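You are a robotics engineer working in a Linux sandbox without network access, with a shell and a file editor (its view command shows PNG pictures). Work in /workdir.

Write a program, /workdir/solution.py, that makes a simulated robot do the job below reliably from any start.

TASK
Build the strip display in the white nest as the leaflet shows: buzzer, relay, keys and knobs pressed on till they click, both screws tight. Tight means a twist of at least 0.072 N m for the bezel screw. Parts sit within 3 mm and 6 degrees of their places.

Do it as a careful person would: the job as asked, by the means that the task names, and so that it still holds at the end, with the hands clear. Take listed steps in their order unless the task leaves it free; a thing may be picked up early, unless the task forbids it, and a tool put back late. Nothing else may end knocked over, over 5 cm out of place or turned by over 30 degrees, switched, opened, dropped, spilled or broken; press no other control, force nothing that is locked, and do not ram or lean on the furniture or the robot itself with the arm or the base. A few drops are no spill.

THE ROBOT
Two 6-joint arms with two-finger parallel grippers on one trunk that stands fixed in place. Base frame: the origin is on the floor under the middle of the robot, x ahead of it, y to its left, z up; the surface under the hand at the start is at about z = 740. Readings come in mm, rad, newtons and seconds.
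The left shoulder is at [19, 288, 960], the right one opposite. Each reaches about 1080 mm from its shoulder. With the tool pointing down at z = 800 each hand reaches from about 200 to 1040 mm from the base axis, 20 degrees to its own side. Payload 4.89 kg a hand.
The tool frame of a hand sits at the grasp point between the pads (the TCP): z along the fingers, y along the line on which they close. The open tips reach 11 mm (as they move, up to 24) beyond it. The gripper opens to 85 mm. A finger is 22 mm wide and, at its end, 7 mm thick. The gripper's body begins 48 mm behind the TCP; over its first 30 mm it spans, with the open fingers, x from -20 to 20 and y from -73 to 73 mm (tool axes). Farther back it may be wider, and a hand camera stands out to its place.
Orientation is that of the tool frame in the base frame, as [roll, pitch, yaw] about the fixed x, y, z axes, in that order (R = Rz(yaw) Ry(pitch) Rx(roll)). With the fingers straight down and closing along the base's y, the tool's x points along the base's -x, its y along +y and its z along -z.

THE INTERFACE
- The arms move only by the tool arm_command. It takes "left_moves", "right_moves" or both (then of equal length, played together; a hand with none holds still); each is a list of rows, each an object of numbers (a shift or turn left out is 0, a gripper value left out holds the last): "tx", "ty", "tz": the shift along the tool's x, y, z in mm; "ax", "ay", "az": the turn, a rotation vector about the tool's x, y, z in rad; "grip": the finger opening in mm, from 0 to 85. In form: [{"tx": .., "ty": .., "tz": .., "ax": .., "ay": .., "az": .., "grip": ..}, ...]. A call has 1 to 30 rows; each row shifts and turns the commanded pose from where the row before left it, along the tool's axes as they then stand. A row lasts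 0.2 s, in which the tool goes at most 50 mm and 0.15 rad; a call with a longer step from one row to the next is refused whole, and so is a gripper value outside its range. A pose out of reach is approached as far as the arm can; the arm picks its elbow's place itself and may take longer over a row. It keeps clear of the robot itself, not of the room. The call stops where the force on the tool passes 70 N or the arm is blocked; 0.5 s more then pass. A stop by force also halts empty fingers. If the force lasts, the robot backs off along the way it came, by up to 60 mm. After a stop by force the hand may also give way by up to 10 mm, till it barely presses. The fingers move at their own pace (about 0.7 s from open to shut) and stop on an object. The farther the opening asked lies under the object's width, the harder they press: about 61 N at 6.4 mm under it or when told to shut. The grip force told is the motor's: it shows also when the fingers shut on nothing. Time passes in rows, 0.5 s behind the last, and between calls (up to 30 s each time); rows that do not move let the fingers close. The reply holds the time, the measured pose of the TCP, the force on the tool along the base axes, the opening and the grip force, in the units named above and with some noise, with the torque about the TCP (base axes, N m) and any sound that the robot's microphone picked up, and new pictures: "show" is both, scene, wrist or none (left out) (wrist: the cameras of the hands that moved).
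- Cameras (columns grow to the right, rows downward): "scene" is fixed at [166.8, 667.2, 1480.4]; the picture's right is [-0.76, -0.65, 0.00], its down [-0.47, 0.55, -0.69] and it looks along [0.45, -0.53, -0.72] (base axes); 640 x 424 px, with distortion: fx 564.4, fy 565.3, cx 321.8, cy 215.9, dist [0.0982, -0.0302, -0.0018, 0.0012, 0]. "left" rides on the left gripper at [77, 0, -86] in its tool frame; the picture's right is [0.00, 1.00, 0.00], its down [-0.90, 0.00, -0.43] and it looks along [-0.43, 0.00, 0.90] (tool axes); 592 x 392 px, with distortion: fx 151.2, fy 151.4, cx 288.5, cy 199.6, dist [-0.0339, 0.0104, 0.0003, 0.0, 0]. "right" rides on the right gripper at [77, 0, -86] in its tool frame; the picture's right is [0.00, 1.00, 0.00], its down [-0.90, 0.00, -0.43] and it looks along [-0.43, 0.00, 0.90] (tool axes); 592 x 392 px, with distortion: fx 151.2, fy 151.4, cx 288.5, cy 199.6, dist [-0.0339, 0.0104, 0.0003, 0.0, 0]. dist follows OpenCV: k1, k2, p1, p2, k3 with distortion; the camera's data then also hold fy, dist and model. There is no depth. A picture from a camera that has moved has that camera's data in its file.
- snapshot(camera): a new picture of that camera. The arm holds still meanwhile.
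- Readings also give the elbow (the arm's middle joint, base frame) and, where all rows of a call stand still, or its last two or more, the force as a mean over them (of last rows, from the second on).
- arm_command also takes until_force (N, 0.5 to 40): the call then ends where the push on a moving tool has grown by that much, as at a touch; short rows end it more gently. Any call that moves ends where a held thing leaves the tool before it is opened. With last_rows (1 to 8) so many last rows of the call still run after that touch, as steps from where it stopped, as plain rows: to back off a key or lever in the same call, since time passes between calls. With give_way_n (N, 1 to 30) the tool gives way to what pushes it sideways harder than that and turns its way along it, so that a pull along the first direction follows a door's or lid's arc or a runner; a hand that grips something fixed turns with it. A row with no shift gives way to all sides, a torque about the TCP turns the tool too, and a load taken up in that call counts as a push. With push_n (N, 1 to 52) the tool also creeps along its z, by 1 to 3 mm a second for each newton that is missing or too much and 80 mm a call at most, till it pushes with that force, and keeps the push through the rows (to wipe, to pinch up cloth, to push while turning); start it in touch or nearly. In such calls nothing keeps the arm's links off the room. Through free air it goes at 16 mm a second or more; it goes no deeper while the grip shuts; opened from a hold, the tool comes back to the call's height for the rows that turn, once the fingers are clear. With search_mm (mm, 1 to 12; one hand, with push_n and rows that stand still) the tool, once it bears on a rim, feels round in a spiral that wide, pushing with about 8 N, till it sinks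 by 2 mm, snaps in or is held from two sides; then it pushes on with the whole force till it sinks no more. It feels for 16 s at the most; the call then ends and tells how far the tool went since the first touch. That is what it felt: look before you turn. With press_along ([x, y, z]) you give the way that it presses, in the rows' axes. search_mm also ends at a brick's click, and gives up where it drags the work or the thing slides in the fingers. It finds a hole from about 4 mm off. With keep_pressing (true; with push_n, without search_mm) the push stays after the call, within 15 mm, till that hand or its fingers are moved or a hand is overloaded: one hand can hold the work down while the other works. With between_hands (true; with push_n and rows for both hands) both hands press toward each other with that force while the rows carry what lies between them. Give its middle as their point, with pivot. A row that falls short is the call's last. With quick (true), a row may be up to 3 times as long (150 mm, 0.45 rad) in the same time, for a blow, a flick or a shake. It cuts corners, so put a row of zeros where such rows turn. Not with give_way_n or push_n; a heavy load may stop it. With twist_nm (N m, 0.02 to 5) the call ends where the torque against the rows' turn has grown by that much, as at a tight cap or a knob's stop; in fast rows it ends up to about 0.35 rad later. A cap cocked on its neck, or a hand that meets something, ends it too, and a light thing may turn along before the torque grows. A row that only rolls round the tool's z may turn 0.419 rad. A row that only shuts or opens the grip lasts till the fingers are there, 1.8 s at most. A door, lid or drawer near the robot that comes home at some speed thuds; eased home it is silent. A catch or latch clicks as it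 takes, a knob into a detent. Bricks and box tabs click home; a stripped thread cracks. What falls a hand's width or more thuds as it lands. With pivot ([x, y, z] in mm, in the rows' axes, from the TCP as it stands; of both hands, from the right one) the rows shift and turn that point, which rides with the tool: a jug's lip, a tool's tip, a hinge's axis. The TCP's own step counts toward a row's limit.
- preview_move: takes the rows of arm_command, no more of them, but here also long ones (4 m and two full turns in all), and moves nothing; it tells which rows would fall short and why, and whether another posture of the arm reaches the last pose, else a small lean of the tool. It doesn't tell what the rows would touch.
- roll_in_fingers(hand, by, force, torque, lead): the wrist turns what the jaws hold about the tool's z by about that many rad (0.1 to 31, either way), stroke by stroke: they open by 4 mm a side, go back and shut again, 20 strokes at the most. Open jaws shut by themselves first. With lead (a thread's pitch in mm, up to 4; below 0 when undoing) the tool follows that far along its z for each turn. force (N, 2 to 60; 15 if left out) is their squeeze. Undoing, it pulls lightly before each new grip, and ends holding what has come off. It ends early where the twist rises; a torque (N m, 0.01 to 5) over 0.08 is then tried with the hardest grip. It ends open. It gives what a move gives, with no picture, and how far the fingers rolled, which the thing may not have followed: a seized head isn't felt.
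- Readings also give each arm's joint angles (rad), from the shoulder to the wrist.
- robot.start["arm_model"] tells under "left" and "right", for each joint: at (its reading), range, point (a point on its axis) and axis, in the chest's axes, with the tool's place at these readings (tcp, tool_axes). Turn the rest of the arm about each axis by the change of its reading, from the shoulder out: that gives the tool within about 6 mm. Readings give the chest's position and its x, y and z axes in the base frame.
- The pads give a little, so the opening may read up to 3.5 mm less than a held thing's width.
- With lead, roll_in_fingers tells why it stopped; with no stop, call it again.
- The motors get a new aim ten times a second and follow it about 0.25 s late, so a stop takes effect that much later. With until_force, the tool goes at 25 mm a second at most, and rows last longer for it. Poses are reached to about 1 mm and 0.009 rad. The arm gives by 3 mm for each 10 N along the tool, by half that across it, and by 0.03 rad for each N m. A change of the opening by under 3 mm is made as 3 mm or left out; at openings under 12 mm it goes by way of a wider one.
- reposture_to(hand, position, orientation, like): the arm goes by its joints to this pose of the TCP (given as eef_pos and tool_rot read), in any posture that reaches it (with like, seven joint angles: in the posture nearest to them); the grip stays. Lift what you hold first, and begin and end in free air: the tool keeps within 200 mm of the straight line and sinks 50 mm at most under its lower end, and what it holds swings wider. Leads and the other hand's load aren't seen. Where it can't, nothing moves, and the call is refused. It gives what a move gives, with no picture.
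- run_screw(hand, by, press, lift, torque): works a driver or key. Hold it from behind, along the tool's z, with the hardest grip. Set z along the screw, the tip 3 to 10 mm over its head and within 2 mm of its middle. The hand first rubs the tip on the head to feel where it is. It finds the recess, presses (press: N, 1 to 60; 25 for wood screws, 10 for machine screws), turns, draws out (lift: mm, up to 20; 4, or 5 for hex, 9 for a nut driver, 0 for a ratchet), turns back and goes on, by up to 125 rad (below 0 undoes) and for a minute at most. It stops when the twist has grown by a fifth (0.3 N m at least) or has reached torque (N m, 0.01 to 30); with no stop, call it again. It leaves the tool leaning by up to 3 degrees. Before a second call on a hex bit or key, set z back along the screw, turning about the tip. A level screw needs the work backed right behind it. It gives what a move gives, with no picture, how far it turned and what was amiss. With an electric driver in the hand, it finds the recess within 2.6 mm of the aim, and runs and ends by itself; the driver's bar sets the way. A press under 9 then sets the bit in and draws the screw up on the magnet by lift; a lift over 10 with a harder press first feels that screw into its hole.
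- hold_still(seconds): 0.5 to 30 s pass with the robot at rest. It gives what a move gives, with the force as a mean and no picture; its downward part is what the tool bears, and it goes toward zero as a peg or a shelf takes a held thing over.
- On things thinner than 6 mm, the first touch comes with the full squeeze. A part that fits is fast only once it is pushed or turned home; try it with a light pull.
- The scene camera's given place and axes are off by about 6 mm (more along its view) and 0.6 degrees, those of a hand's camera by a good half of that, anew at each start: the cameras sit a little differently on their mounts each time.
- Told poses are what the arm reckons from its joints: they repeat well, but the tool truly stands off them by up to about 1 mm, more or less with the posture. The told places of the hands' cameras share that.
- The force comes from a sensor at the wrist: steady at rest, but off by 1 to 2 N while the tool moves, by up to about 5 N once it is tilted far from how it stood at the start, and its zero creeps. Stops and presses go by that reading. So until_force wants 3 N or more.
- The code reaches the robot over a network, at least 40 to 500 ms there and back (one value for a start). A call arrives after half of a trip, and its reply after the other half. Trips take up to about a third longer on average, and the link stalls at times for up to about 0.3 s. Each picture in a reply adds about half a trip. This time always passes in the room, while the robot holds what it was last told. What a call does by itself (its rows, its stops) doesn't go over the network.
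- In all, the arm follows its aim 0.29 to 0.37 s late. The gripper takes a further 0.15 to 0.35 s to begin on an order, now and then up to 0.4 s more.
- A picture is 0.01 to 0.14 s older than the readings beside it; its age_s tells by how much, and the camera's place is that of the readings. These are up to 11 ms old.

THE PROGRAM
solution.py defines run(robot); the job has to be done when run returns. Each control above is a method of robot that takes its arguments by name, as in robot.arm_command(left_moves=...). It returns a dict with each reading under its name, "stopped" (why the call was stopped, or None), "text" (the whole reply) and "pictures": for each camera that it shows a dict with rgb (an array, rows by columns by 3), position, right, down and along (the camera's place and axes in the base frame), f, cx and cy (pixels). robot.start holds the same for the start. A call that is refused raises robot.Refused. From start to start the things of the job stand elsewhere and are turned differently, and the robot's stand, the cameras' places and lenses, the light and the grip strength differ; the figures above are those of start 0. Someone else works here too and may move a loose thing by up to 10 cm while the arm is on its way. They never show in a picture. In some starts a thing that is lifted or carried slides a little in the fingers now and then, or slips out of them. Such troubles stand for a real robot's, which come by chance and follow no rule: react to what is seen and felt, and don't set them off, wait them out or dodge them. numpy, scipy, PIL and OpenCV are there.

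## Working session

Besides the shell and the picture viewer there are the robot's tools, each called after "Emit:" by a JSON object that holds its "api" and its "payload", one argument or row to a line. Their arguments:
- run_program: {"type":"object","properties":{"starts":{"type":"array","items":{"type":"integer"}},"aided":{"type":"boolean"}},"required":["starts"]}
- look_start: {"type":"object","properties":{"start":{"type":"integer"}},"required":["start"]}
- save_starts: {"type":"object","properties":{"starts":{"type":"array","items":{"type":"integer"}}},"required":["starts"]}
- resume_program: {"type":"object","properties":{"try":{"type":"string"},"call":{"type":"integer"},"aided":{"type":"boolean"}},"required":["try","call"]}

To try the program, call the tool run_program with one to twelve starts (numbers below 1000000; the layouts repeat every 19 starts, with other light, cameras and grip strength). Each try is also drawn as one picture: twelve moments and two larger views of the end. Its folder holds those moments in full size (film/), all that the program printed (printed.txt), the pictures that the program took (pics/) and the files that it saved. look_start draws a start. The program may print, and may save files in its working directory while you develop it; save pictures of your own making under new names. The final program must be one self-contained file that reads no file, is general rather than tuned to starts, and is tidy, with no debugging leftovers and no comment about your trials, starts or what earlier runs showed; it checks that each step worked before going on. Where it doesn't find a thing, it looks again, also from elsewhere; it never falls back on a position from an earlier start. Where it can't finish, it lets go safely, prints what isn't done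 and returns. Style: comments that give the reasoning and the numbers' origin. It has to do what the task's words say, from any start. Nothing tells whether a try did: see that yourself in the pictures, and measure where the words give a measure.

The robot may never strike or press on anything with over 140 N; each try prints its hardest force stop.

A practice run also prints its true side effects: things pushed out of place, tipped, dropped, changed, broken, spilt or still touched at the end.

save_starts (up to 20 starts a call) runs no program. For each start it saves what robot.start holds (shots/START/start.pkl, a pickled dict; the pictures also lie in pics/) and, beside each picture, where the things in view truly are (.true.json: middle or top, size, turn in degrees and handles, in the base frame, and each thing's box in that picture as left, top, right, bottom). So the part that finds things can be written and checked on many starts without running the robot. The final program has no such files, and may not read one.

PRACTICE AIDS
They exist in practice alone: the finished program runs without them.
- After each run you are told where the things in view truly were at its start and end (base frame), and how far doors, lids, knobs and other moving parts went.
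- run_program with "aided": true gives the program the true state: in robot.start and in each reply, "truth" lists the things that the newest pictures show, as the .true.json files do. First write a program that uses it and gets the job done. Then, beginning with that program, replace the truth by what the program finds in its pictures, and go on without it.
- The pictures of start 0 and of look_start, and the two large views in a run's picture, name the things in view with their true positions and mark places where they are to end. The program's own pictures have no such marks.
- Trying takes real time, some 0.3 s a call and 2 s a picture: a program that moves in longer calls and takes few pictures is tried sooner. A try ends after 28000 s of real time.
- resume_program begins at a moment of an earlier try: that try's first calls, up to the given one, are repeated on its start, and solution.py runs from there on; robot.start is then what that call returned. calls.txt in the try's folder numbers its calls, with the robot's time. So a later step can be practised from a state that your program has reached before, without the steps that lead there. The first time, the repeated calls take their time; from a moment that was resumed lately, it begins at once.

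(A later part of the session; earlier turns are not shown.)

View /workdir/tmp/o.png

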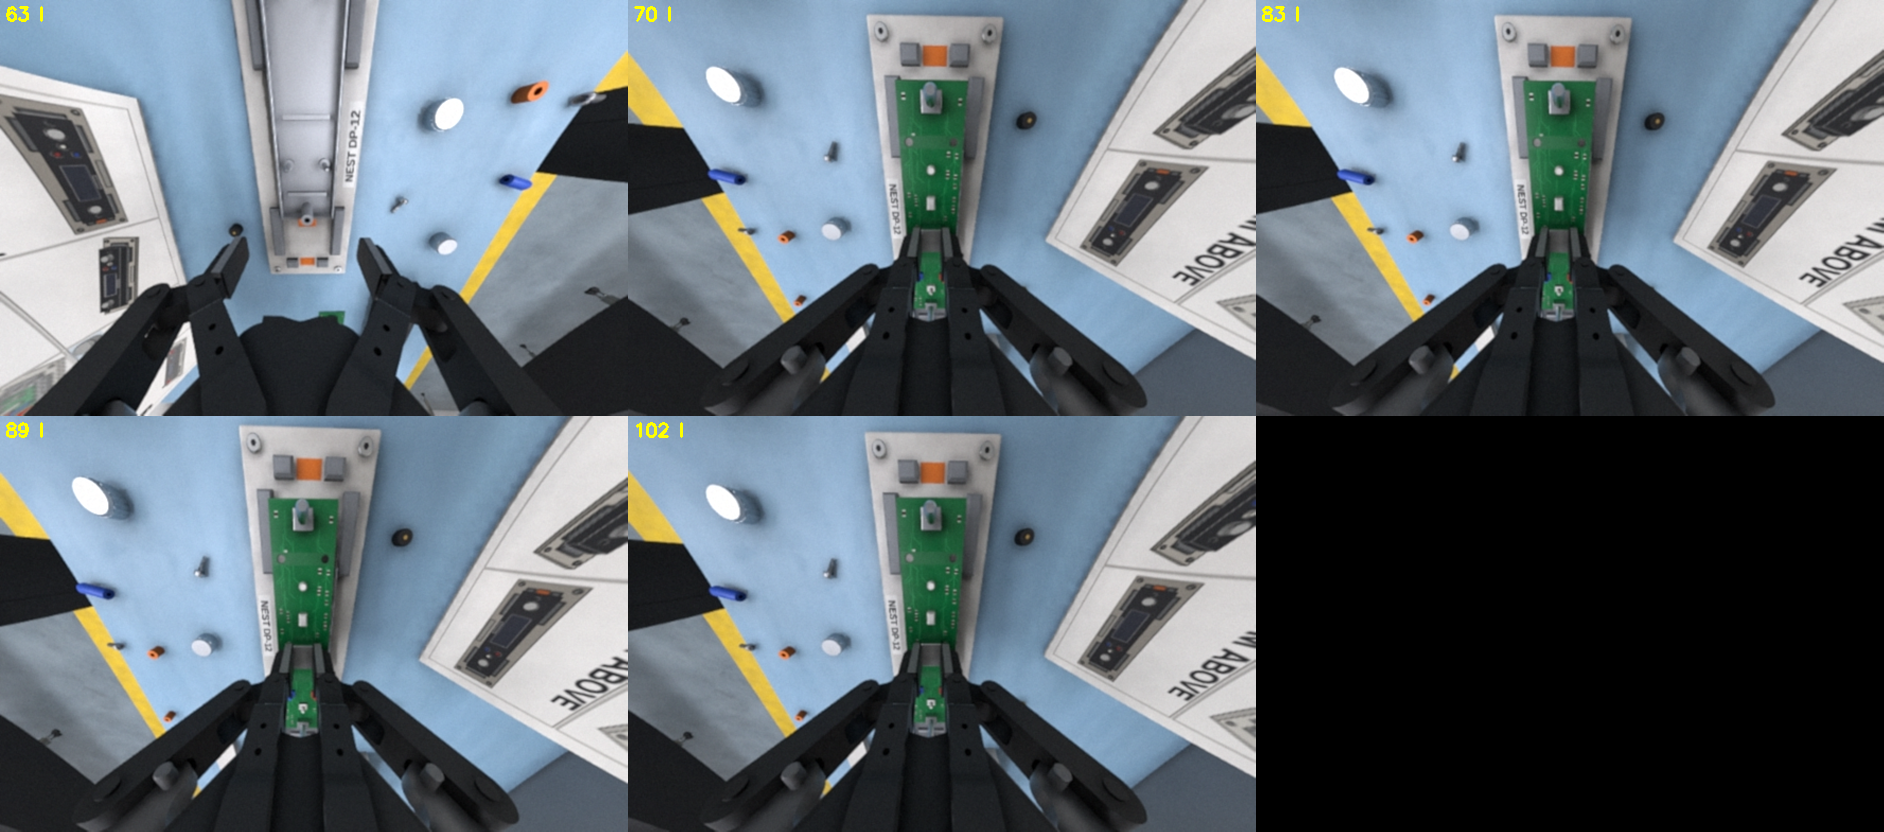

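```bash
cd /workdir && wc -l dev/*.py && cat mk2.sh
```

```text
    43 dev/base0.py
    51 dev/dbg.py
    26 dev/geo.py
    82 dev/off.py
    29 dev/off2.py
     9 dev/p0_head.py
   269 dev/p1_vision.py
    88 dev/p2_parts.py
   141 dev/p3_arm.py
    96 dev/s0_head.py
   317 dev/s1_vision.py
   180 dev/s2_parts.py
   230 dev/s3_find.py
   156 dev/s4_arm.py
   130 dev/s5_room.py
   364 dev/s6_hands.py
   302 dev/s7_job.py
    65 dev/x1.py
    75 dev/x2.py
    66 dev/x3.py
    68 dev/x4.py
    75 dev/x5.py
    39 dev/x6.py
    53 dev/x7.py
    54 dev/x8.py
     8 dev/x9.py
    61 dev/xlib.py
  3077 total
#!/bin/bash
# usage: ./mk2.sh [extra dev files]  -> solution.py with logging and tape;  FINAL=1 ./mk2.sh -> clean file
cd /workdir/dev
if [ -n "$FINAL" ]; then cat s[0-9]_*.py | grep -vE '^\s*log\(' > ../solution.py; exit; fi
cat s[0-9]_*.py > ../solution.py; printf '\n\n' >> ../solution.py; cat dbg.py "$@" >> ../solution.py
if [ -n "$R" ]; then A="'${R%:*}',${R#*:}"; else A="None"; fi
printf '\nlog=say\n_run=run\ndef run(robot): _run(Tape(robot,%s))\n' "$A" >> ../solution.py
```

```bash
cd /workdir && cat dev/s0_head.py dev/s1_vision.py dev/s2_parts.py
```

```text
"""Builds the strip display in the white nest, in the leaflet's order.

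The hand cameras find every thing on the blue table, by its colour against the table's and then by laying
its edges on the pictures. Each move is checked against a model of the room. Each part is looked at twice
before it is gripped, and checked by depth, sound and picture once it is put on. Units: mm, rad, N."""

import math
from dataclasses import dataclass
from functools import cache, cached_property

import cv2
import numpy as np
from scipy import ndimage, optimize
from scipy.spatial.transform import Rotation

PI = math.pi


class Trouble(Exception):
    """A step didn't work as planned; it may be tried again."""


class Stuck(Exception):
    """A step can't be done."""


# ----------------------------------------------------------------------------------------------
# Rigid motions (4 x 4)
# ----------------------------------------------------------------------------------------------

def frame(shift=(0, 0, 0), turn=(0, 0, 0)):
    """The motion with that shift and that rotation vector."""
    T = np.eye(4)
    T[:3, :3] = cv2.Rodrigues(np.array(turn, float))[0]
    T[:3, 3] = shift
    return T


def at(x=0.0, y=0.0, z=0.0, yaw=0.0):
    return frame((x, y, z), (0, 0, yaw))


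def pitched(angle):
    return frame(turn=(0, angle, 0))


def inv(T):
    out = np.eye(4)
    out[:3, :3] = T[:3, :3].T
    out[:3, 3] = -T[:3, :3].T @ T[:3, 3]
    return out


def apply(T, points):
    return np.asarray(points, float) @ T[:3, :3].T + T[:3, 3]


def shifted(T, shift):
    """T moved along the base axes."""
    out = T.copy()
    out[:3, 3] += shift
    return out


def raised(T, height):
    return shifted(T, (0, 0, height))


def rotvec(T):
    return Rotation.from_matrix(T[:3, :3]).as_rotvec()


def heading(v):
    return math.atan2(v[1], v[0])


def wrap(angle, period=2 * PI):
    return (angle + period / 2) % period - period / 2


def size(v):
    return np.linalg.norm(v, axis=-1)


def unit(v):
    v = np.asarray(v, float)
    return v / np.maximum(size(v), 1e-9)[..., None]


def grid(middle, half, step, z):
    """Points on a level plane: x grows with the row, y with the column."""
    half = np.broadcast_to(half, 2)
    xs, ys = (middle[i] + np.arange(-half[i], half[i] + step / 2, step) for i in (0, 1))
    return np.stack(np.broadcast_arrays(xs[:, None], ys[None], float(z)), -1)


# ----------------------------------------------------------------------------------------------
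# Pictures
# ----------------------------------------------------------------------------------------------

class View:
    """A hand camera's picture, with its lens. Its pose (axes: right, down, along) follows the calibration."""

    def __init__(self, picture, arm, told, gap):
        self.rgb = np.ascontiguousarray(picture["rgb"][..., :3]).astype(np.float32)
        self.focal = np.array([picture["f"], picture.get("fy", picture["f"])], float)
        self.centre = np.array([picture["cx"], picture["cy"]], float)
        self.dist = np.array(picture.get("dist", np.zeros(5)), float)
        self.arm, self.told, self.hand = arm, told, hand_shape(gap)

    @property
    def tool(self):
        return shifted(self.told, -self.arm.offset)

    @property
    def pose(self):
        return self.tool @ self.arm.mount

    @property
    def eye(self):
        return self.pose[:3, 3]

    def pixels(self, q):
        """Pixels of points given in the camera's axes."""
        z = np.maximum(q[..., 2], 1e-3)
        x, y = np.clip(q[..., 0] / z, -4, 4), np.clip(q[..., 1] / z, -4, 4)
        k1, k2, p1, p2, k3 = self.dist
        r2 = x * x + y * y
        k = 1 + r2 * (k1 + r2 * (k2 + r2 * k3))
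        bent = np.stack([x * k + 2 * p1 * x * y + p2 * (r2 + 2 * x * x),
                         y * k + p1 * (r2 + 2 * y * y) + 2 * p2 * x * y], -1)
        return bent * self.focal + self.centre

    def project(self, points):
        return self.pixels(apply(inv(self.pose), points))

    def inside(self, uv, margin):
        h, w = self.rgb.shape[:2]
        return np.all((uv >= margin) & (uv <= (w - 1 - margin, h - 1 - margin)), axis=-1)

    def shows(self, points, covers=(), grow=2.0):
        """Which of a list of points are in the picture, and hidden neither by the hand nor by these things."""
        seen, back = self.inside(self.project(points), 2), inv(self.tool)
        seen[seen] = ~self.hand.hides(apply(back, points[seen]), apply(back, self.eye), grow)
        seen[seen] = in_sight(points[seen], self.eye, covers, grow)
        return seen

    def on_level(self, points, z):
        """Where the lines of sight through these points meet the level z."""
        return self.eye + (points - self.eye) * (self.eye[2] - z) / (self.eye[2] - points[..., 2:])

    def slant(self, points):
        """The tangent of the angle between the line of sight and the plumb line."""
        return size((points - self.eye)[..., :2]) / np.maximum(self.eye[2] - points[..., 2], 1e-3)

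    @cached_property
    def tint(self):
        """Each pixel's lightness, warmth (red over blue) and greenness, as logarithms against the table's.

        Light and colour cast multiply the colours, so they drop out. The table is known as the coolest
        large surface under the camera; its colour is then followed across the picture."""
        c = np.log(cv2.GaussianBlur(self.rgb, (0, 0), 0.5) + 6)
        tint = np.stack([c.mean(2), c[..., 0] - c[..., 2], c[..., 1] - (c[..., 0] + c[..., 2]) / 2], -1)
        small = cv2.resize(tint, None, fx=0.25, fy=0.25, interpolation=cv2.INTER_AREA)
        below = grid(self.eye + (80, 0, 0), (220, 280), 10, TABLE).reshape(-1, 3)
        found = sample(small, self.project(below[self.shows(below)]) / 4)
        found = found[found[:, 0] >= np.percentile(found[:, 0], 25)]
        table = np.median(found[found[:, 1] <= np.percentile(found[:, 1], 35)], 0)
        bare = ((size(small[..., 1:] - table[1:]) < 0.08) & (abs(small[..., 0] - table[0]) < 0.5)).astype(np.float32)
        local = ((cv2.GaussianBlur(small * bare[..., None], (0, 0), 4) + 0.02 * table)
                 / (cv2.GaussianBlur(bare, (0, 0), 4)[..., None] + 0.02))
        return (tint - cv2.resize(local, tint.shape[1::-1])).astype(np.float32)

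    def tint_at(self, points):
        return sample(self.tint, self.project(points))


def in_sight(points, eye, things, grow=2.0):
    """Which of a list of points none of these things hides from the eye."""
    seen = np.ones(len(points), bool)
    for thing in things:
        back = inv(thing.pose)
        seen[seen] = ~thing.shape.hides(apply(back, points[seen]), apply(back, eye), grow)
    return seen


def sample(image, uv, smooth=cv2.INTER_LINEAR):
    """The image at an array of pixels."""
    flat = np.asarray(uv, np.float32).reshape(-1, 2)
    rows = np.pad(flat, ((0, 256 - len(flat) % 256), (0, 0))).reshape(-1, 256, 2)
    out = cv2.remap(image, rows, None, smooth, borderMode=cv2.BORDER_REPLICATE)
    return out.reshape(-1, 3)[:len(flat)].reshape(uv.shape[:-1] + (3,))


def plan_view(views, points, covers=()):
    """The tints at a grid of points, mostly from the camera that stood most nearly above; and which were seen."""
    total, weight = np.zeros(points.shape), np.zeros(points.shape[:-1])
    for view in views:
        slant = view.slant(points)
        seen = slant < 1.5
        # Where a known thing lies anywhere along the line of sight, the pixel tells nothing new.
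        seen[seen] = view.shows(view.on_level(points[seen], TABLE), covers)
        w = np.exp(-6 * slant[seen])
        total[seen] += w[:, None] * view.tint_at(points[seen])
        weight[seen] += w
    return (total / np.maximum(weight, 1e-12)[..., None]).astype(np.float32), weight > 0


# ----------------------------------------------------------------------------------------------
# Shapes, and fitting their edges to pictures
# ----------------------------------------------------------------------------------------------

class Shape:
    """A part as boxes and upright cylinders, with the edges that show on it."""

    def __init__(self, step=3.0):
        self.step = step
        self.points, self.tangents, self.signs = np.zeros((0, 3)), np.zeros((0, 3)), np.zeros(0)
        self.boxes, self.cylinders, self.outlines = [], [], []

    def _add(self, points, tangents, sign):
        self.points = np.vstack([self.points, points])
        self.tangents = np.vstack([self.tangents, tangents])
        self.signs = np.r_[self.signs, np.full(len(points), sign)]
        return self

    def line(self, a, b, sign=0):
        """sign: 0 for any step in colour, 1 for a thin bright line."""
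        a, b = np.array(a, float), np.array(b, float)
        n = max(1, round(size(b - a) / self.step - 0.4))
        return self._add(a + np.outer((np.arange(n) + 1) / (n + 1), b - a), np.tile(unit(b - a), (n, 1)), sign)

    def rect(self, x, y, z, length, width, sign=0):
        corners = [(x + i * length / 2, y + j * width / 2, z) for i, j in ((-1, -1), (1, -1), (1, 1), (-1, 1))]
        for i in range(4):
            self.line(corners[i], corners[(i + 1) % 4], sign)
        return self

    def circle(self, x, y, z, radius):
        n = 4 * max(2, round(PI / 2 * radius / self.step))
        a = np.arange(n) * 2 * PI / n
        return self._add(np.c_[x + radius * np.cos(a), y + radius * np.sin(a), np.full(n, z)],
                         np.c_[-np.sin(a), np.cos(a), np.zeros(n)], 0)

    def box(self, x, y, z0, z1, length, width, edges="top"):
        self.boxes.append([x - length / 2, y - width / 2, z0, x + length / 2, y + width / 2, z1])
        if "top" in edges:
            self.rect(x, y, z1, length, width)
        if "foot" in edges:
            self.rect(x, y, z0, length, width)
        if "side" in edges:
            for i in (-1, 1):
                for j in (-1, 1):
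                    corner = (x + i * length / 2, y + j * width / 2)
                    self.line((*corner, z0), (*corner, z1))
        return self

    def cylinder(self, x, y, z0, z1, radius, edges="top"):
        self.cylinders.append([x, y, z0, z1, radius])
        if "top" in edges:
            self.circle(x, y, z1, radius)
        if "foot" in edges:
            self.circle(x, y, z0, radius)
        if "side" in edges:
            self.outlines.append((x, y, z0, z1, radius))
        return self

    def edges(self, eye):
        """Points, tangents and kinds of the edges, with the cylinders' outlines as seen from eye."""
        extra = Shape(self.step)
        for x, y, z0, z1, radius in self.outlines:
            far = math.hypot(eye[0] - x, eye[1] - y)
            if far > 3 * radius:
                for side in (-1, 1):
                    a = heading((eye[0] - x, eye[1] - y)) + side * math.acos(radius / far)
                    foot = (x + radius * math.cos(a), y + radius * math.sin(a))
                    extra.line((*foot, z0), (*foot, z1))
        return (np.vstack([self.points, extra.points]), np.vstack([self.tangents, extra.tangents]),
                np.r_[self.signs, extra.signs])

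    @cached_property
    def bounds(self):
        """The lowest and the highest corner of the box round it all."""
        corners = [c for b in self.boxes for c in (b[:3], b[3:])]
        corners += [c for x, y, z0, z1, r in self.cylinders for c in ((x - r, y - r, z0), (x + r, y + r, z1))]
        return np.min(corners, 0), np.max(corners, 0)

    def hides(self, points, eye, grow=-0.03):
        """Which points (all in the shape's axes) lie behind its solids, these grown by so many mm."""
        d = eye - points
        d = np.where(np.abs(d) < 1e-6, 1e-6, d)

        def through(low, high):
            t0, t1 = (low - grow - points) / d, (high + grow - points) / d
            return np.maximum(np.minimum(t0, t1).max(1), 0) < np.minimum(np.maximum(t0, t1).min(1), 1)

        near = through(*self.bounds)
        points, d = points[near], d[near]
        hidden = np.zeros(len(points), bool)
        if not len(points):
            return near
        for box in np.array(self.boxes):
            hidden |= through(box[:3], box[3:])
        flat = (d[:, :2] ** 2).sum(1)
        for x, y, z0, z1, radius in self.cylinders:
            o = points[:, :2] - (x, y)
            mid = -(o * d[:, :2]).sum(1) / flat
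            half = np.sqrt(np.maximum(mid ** 2 - ((o ** 2).sum(1) - (radius + grow) ** 2) / flat, 0))
            t0, t1 = (z0 - grow - points[:, 2]) / d[:, 2], (z1 + grow - points[:, 2]) / d[:, 2]
            hidden |= (np.maximum(np.maximum(mid - half, np.minimum(t0, t1)), 0)
                       < np.minimum(np.minimum(mid + half, np.maximum(t0, t1)), 1))
        near[near] = hidden
        return near

    def distance(self, points):
        """How far each point (in the shape's axes) is from its solids; 0 inside."""
        least = np.full(len(points), np.inf)
        for box in np.array(self.boxes):
            least = np.minimum(least, box_distance(points, box[:3], box[3:]))
        for x, y, z0, z1, radius in self.cylinders:
            out = np.maximum(size(points[:, :2] - (x, y)) - radius, 0)
            least = np.minimum(least, np.hypot(out, points[:, 2] - np.clip(points[:, 2], z0, z1)))
        return least


def box_distance(points, low, high):
    return size(points - np.clip(points, low, high))


def seen_edges(view, shape, to_camera, covers):
    """The shape's edge points that the picture shows. covers: (shape, its pose in the camera's axes)."""
    eye = inv(to_camera)[:3, 3]
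    points, tangents, signs = shape.edges(eye)
    q = apply(to_camera, points)
    uv = view.pixels(q)
    along = view.pixels(apply(to_camera, points + 0.1 * tangents)) - uv
    keep = (q[:, 2] > 10) & view.inside(uv, 6) & ~shape.hides(points, eye)
    keep &= size(along) > 0.03 * view.focal[0] / np.maximum(q[:, 2], 10)
    for cover, pose in covers:
        back = inv(pose)
        keep &= ~cover.hides(apply(back, q), back[:3, 3], 1.2)
    along = unit(along)
    return np.flatnonzero(keep), points[keep], uv[keep], np.c_[-along[keep, 1], along[keep, 0]], signs[keep]


def find_edges(view, uv, normals, signs, reach):
    """How far along each normal, within reach pixels, the edge lies, and how strong it is."""
    if not len(uv):
        return np.zeros(0), np.zeros(0)
    s = np.arange(-reach - 3, reach + 3.01, 0.25)
    across = uv[:, None] + s[None, :, None] * normals[:, None]
    along = np.c_[normals[:, 1], -normals[:, 0]][:, None]
    profile = sum(sample(view.rgb, across + k * along, cv2.INTER_CUBIC) for k in (-0.8, 0, 0.8)) / 3
    slope = 4 * ndimage.gaussian_filter1d(profile, 2.0, axis=1, order=1)
    ridge = -16 * ndimage.gaussian_filter1d(profile.mean(2), 3.2, axis=1, order=2)
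    strength = np.where(signs[:, None] == 1, 2 * ridge, np.sqrt((slope ** 2).mean(2)))
    peak = np.zeros_like(strength, bool)
    peak[:, 1:-1] = (strength[:, 1:-1] >= strength[:, :-2]) & (strength[:, 1:-1] > strength[:, 2:])
    # Of several edges in reach, a strong and near one is taken.
    score = np.where(peak & (np.abs(s) <= reach), np.sqrt(np.maximum(strength, 0)) * np.exp(-(s / reach) ** 2), 0)
    best, rows = np.clip(score.argmax(1), 1, len(s) - 2), np.arange(len(uv))
    left, top, right = (strength[rows, best + k] for k in (-1, 0, 1))
    offset = s[best] + 0.125 * (left - right) / np.minimum(left - 2 * top + right, -1e-6)
    found = score[rows, best] > 0
    return np.where(found, offset, 0), np.where(found, top, 0)


@dataclass
class Fit:
    values: np.ndarray
    spread: np.ndarray      # of each value, from the scatter of the edges
    share: float            # of the edge points in view, those found within a pixel
    count: int              # edge points in view


def fit(scene, sigma, reaches=(6, 4, 2.5, 1.5, 1.5)):
    """Finds the values (start: zeros, expected size: sigma) that lay the shapes' edges on the pictures'.

    scene(values) lists (view, shape, the shape's pose in the camera's axes, covers)."""
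    sigma = np.array(sigma, float)
    x = np.zeros(len(sigma))
    info, share, count = np.diag(sigma ** -2.0), 0.0, 0
    for reach in reaches:
        marks, strengths = [], []
        for view, shape, pose, covers in scene(x):
            _, points, uv, normals, signs = seen_edges(view, shape, pose, covers)
            offset, strength = find_edges(view, uv, normals, signs, reach)
            marks.append((points, normals, uv + offset[:, None] * normals))
            strengths.append(strength)
        strength = np.concatenate(strengths)
        count = len(strength)
        if count < 4:
            return Fit(x, sigma, 0.0, count)

        def misses(values):
            return np.concatenate([((view.pixels(apply(pose, points)) - goal) * normals).sum(1)
                                   for (view, _, pose, _), (points, normals, goal) in zip(scene(values), marks)])

        r = misses(x)
        J = np.array([(misses(x + 1e-4 * np.eye(len(x))[i]) - r) / 1e-4 for i in range(len(x))]).T
        # The grain makes slopes of about 2 grey levels a pixel; an edge is placed to about 0.4 pixel.
        trust = np.clip((strength - 2) / 6, 0, 1) / 0.4 ** 2
        step = np.zeros(len(x))
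        for scale in (reach, reach / 2, reach / 3, reach / 4, reach / 4):
            w = trust / (1 + ((r + J @ step) / scale) ** 2)
            info = J.T @ (J * w[:, None]) + np.diag(sigma ** -2.0)
            step = -np.linalg.solve(info, J.T @ (w * r) + x / sigma ** 2)
        x = x + step
        share = float(np.mean((np.abs(r + J @ step) < 1) & (strength > 3)))
    return Fit(x, np.sqrt(np.diag(np.linalg.inv(info))), share, count)



# ----------------------------------------------------------------------------------------------
# The things. Sizes and tints are measured on the things themselves. Each has its origin under its
# middle, z up and x along the strip, away from the orange tab.
# ----------------------------------------------------------------------------------------------

TABLE = 740.0
NEST_TOP = 12.0
PINS = [(-70.0, -15.0), (-70.0, 15.0), (32.0, -15.0), (32.0, 15.0)]
SWITCHES = {"red key": (50.0, 12.0), "blue key": (50.0, -12.0), "white key": (67.0, 0.0)}
BUZZER_PEG, RELAY_PEG, SCREEN_X = -52.0, -27.5, -19.0
SHAFT_X, SCREW_X = 92.0, 112.0
DRIVER_X, DRIVER_TIP = 42.0, 5.0        # the drivers stand this far from their block's middle, this high
LEAFLET_LEAN = 0.54


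def nest_shape():
    s = Shape().box(0, 0, 0, NEST_TOP, 299, 95).rect(-128.5, 0, NEST_TOP, 12, 22)
    for j in (-1, 1):
        for i in (-1, 1):
            s.box(i * 86.7, j * 32.7, NEST_TOP, 17, 62.6, 13.3, "")
        s.box(-129, j * 18.2, NEST_TOP, 17, 13, 13.8, "")
    return s.box(129, 0, NEST_TOP, 17, 13, 50, "")


def housing_shape():
    s = Shape(2.0).rect(0, 0, 13.6, 239.6, 48.2, sign=1).box(-127.5, 0, 0, 8.3, 11, 18)
    s.box(0, 0, 0, 2, 241, 50, "")
    for i in (-1, 1):
        s.box(0, i * 24.1, 0, 13.5, 241.6, 2, "").box(i * 119.8, 0, 0, 13.5, 2, 50.2, "")
        s.cylinder(i * SCREW_X, 0, 2, 30.8, 5.35).circle(i * SCREW_X, 0, 30.8, 2.1)
    for x, y in PINS:
        s.cylinder(x, y, 2, 28, 2, "")
    return s


def board_shape():
    s = Shape(2.0).box(0, 0, 0, 2, 208, 42.7).box(2.9, 0, 2, 12.1, 22.2, 16.2)
    s.cylinder(BUZZER_PEG, 0, 2, 7.5, 2.3).box(RELAY_PEG, 0, 2, 6, 10.3, 6.1)
    for x, y in SWITCHES.values():
        s.box(x, y, 2, 5.4, 8.6, 8.6)
    for i in (-1, 1):
        s.box(i * SHAFT_X, 0, 2, 8.1, 12.2, 12.2).cylinder(i * SHAFT_X, 0, 8.1, 34, 2.8, "")
    for x, y in PINS:
        s.circle(x, y, 2, 2.35)
    return s


def screen_shape():
    s = Shape(2.0).box(0, 0, 0, 7.5, 114, 43).rect(0, 0, 8, 92, 37.6)
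    for x, y in PINS:
        s.circle(x - SCREEN_X, y, 7.5, 2.5)
    return s


def bezel_shape():
    s = Shape(2.0).box(0, 0, 0, 25, 248.3, 57.8).rect(SCREEN_X, 0, 25, 88, 33.7)
    for x, y in SWITCHES.values():
        s.circle(x, y, 25, 6.5)
    for i in (-1, 1):
        s.circle(i * SHAFT_X, 0, 25, 4.2).circle(i * SCREW_X, 0, 25, 2.66)
    return s


def block_shape():
    """The tool block, with the hand driver that stays in it."""
    return Shape(4.0).box(0, 0, 0, 70, 190, 70, "top side").cylinder(DRIVER_X, 0, 70, 197, 16, "")


def driver_shape():
    """The electric driver, from its tip up."""
    return Shape(2.0).box(0, 0, 108, 223, 40, 40, "top side").cylinder(0, 0, 78, 108, 15, "").cylinder(0, 0, 0, 78, 3, "")


def leaflet_shape():
    """The leaflet's stand, as steps under the leaning face. The origin is on its front edge."""
    s = Shape(6.0)
    back, top = 265 * math.tan(LEAFLET_LEAN), 265
    s.line((0, -209, 0), (0, 209, 0)).line((0, -209, 0), (back, -209, top)).line((0, 209, 0), (back, 209, top))
    for k in range(12):
        s.box(back * (k + 1) / 12 + 100, 0, 0, top * (k + 1) / 12, 200, 418, "")
    return s


def round_shape(radius, height, edges="top foot side"):
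    return Shape(1.0).cylinder(0, 0, 0, height, radius, edges)


SHAPES = {
    "nest": nest_shape(), "housing": housing_shape(), "board": board_shape(), "screen": screen_shape(),
    "bezel": bezel_shape(), "block": block_shape(), "driver": driver_shape(), "leaflet": leaflet_shape(),
    "holder": Shape(2.0).box(0, 0, 0, 13, 90, 40),
    "buzzer": round_shape(7, 10), "spacer": round_shape(6, 11).circle(0, 0, 11, 2.5),
    "relay": Shape(1.0).box(0, 0, 0, 10, 17, 13, "top foot side"), "knob": round_shape(11.3, 15, "top"),
    "screw": round_shape(2, 16, "side").cylinder(0, 0, 16, 20, 4.5, "top foot"),
    **{key: round_shape(5.5, 24) for key in SWITCHES}, "lump": round_shape(9, 15),
}

# How a thing lies on its side: its pose over the spot under its middle, with its top toward x. A screw rests on
# head and tip, so its axis rises by 9 degrees; its spot is under the head.
LYING = {
    "screw": at(z=4.7) @ pitched(math.radians(81)) @ at(z=-18),
    **{kind: at(z=SHAPES[kind].bounds[1][0]) @ pitched(PI / 2) @ at(z=-SHAPES[kind].bounds[1][2] / 2)
       for kind in (*SWITCHES, "spacer", "buzzer", "knob", "relay")},
}

# Lightness, warmth and greenness against the blue table; anything grey is 0.27 warmer than that.
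WHITE, GREY, BLACK = (0.25, 0.27, -0.03), (-0.08, 0.28, -0.04), (-0.8, 0.26, -0.04)
GREEN, ORANGE, YELLOW = (-0.62, 0.08, 0.36), (-0.3, 0.9, -0.1), (-0.1, 1.15, 0.28)
RED, BLUE = (-0.52, 0.95, -0.39), (-0.44, -0.57, -0.14)


def tip_length(gap):
    """How far the finger tips reach beyond the TCP at that opening; they swing on an arc."""
    return float(np.interp(gap, (0, 12, 20, 40, 60, 85), (23.6, 24, 23.7, 22, 18.2, 10.5)))


def hand_shape(gap):
    """What the hand hides from its own camera, in the tool's axes: pads, links, knuckles and palm."""
    tip, s = tip_length(gap), Shape()
    for j in (-1, 1):
        s.box(0, j * (gap / 2 + 3.5), tip - 38, tip, 21, 7, "").box(0, j * (gap / 2 + 9), tip - 45, tip - 25, 15, 8, "")
        s.box(0, j * (gap / 2 + 7), tip - 55, tip - 38, 38, 14, "").box(0, j * (gap / 2 + 20), tip - 62, tip - 41, 27, 20, "")
        s.box(0, j * (gap / 10 + 38), -80, tip - 57, 38, gap / 5 + 36, "")
    return s.box(0, 0, -100, -56, 50, 70, "")


class Thing:
    """A thing of a known kind, at its pose in the base frame."""

    def __init__(self, kind, pose, seen_from=0.0):
        self.kind, self.pose, self.shape = kind, pose, SHAPES[kind]
        self.seen_from = seen_from      # how far away the camera was that placed it

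    @property
    def upright(self):
        return self.pose[2, 2] > 0.7

    @property
    def middle(self):
        return apply(self.pose, np.mean(self.shape.bounds, 0))

    @property
    def radius(self):
        return size(self.shape.bounds[1] - self.shape.bounds[0]) / 2

    def distance(self, points):
        return self.shape.distance(apply(inv(self.pose), points))


def align(things, views, covers, sigma, reaches=(4, 2.5, 1.5, 1.5), axes=None):
    """Moves the things together so that their edges lie on the pictures'. Gives the motion and the fit.

    sigma: the expected shift and turn, along these axes (the base's if none) at the first thing's middle."""
    pivot = np.eye(4) if axes is None else axes.copy()
    pivot[:3, 3] = things[0].middle
    near = [c for c in covers if c not in things
            and size(c.middle - pivot[:3, 3]) < c.radius + things[0].radius + 100]
    cameras = [inv(view.pose) for view in views]
    fixed = [[(view.hand, inv(view.arm.mount))] + [(c.shape, camera @ c.pose) for c in near]
             for view, camera in zip(views, cameras)]

    def motion(values):
        return pivot @ frame(values[:3], values[3:]) @ inv(pivot)

    def scene(values):
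        out, moved = [], motion(values)
        for view, camera, hiding in zip(views, cameras, fixed):
            placed = [(thing.shape, camera @ moved @ thing.pose) for thing in things]
            out += [(view, *placed[i], hiding + placed[:i] + placed[i + 1:]) for i in range(len(placed))]
        return out

    found = fit(scene, np.maximum(sigma, 1e-4), reaches)
    return motion(found.values), found


def on_plane(shift, turn):
    """The sigma of a thing that slides and turns on a level surface."""
    return shift, shift, 0.3, 0, 0, turn
```

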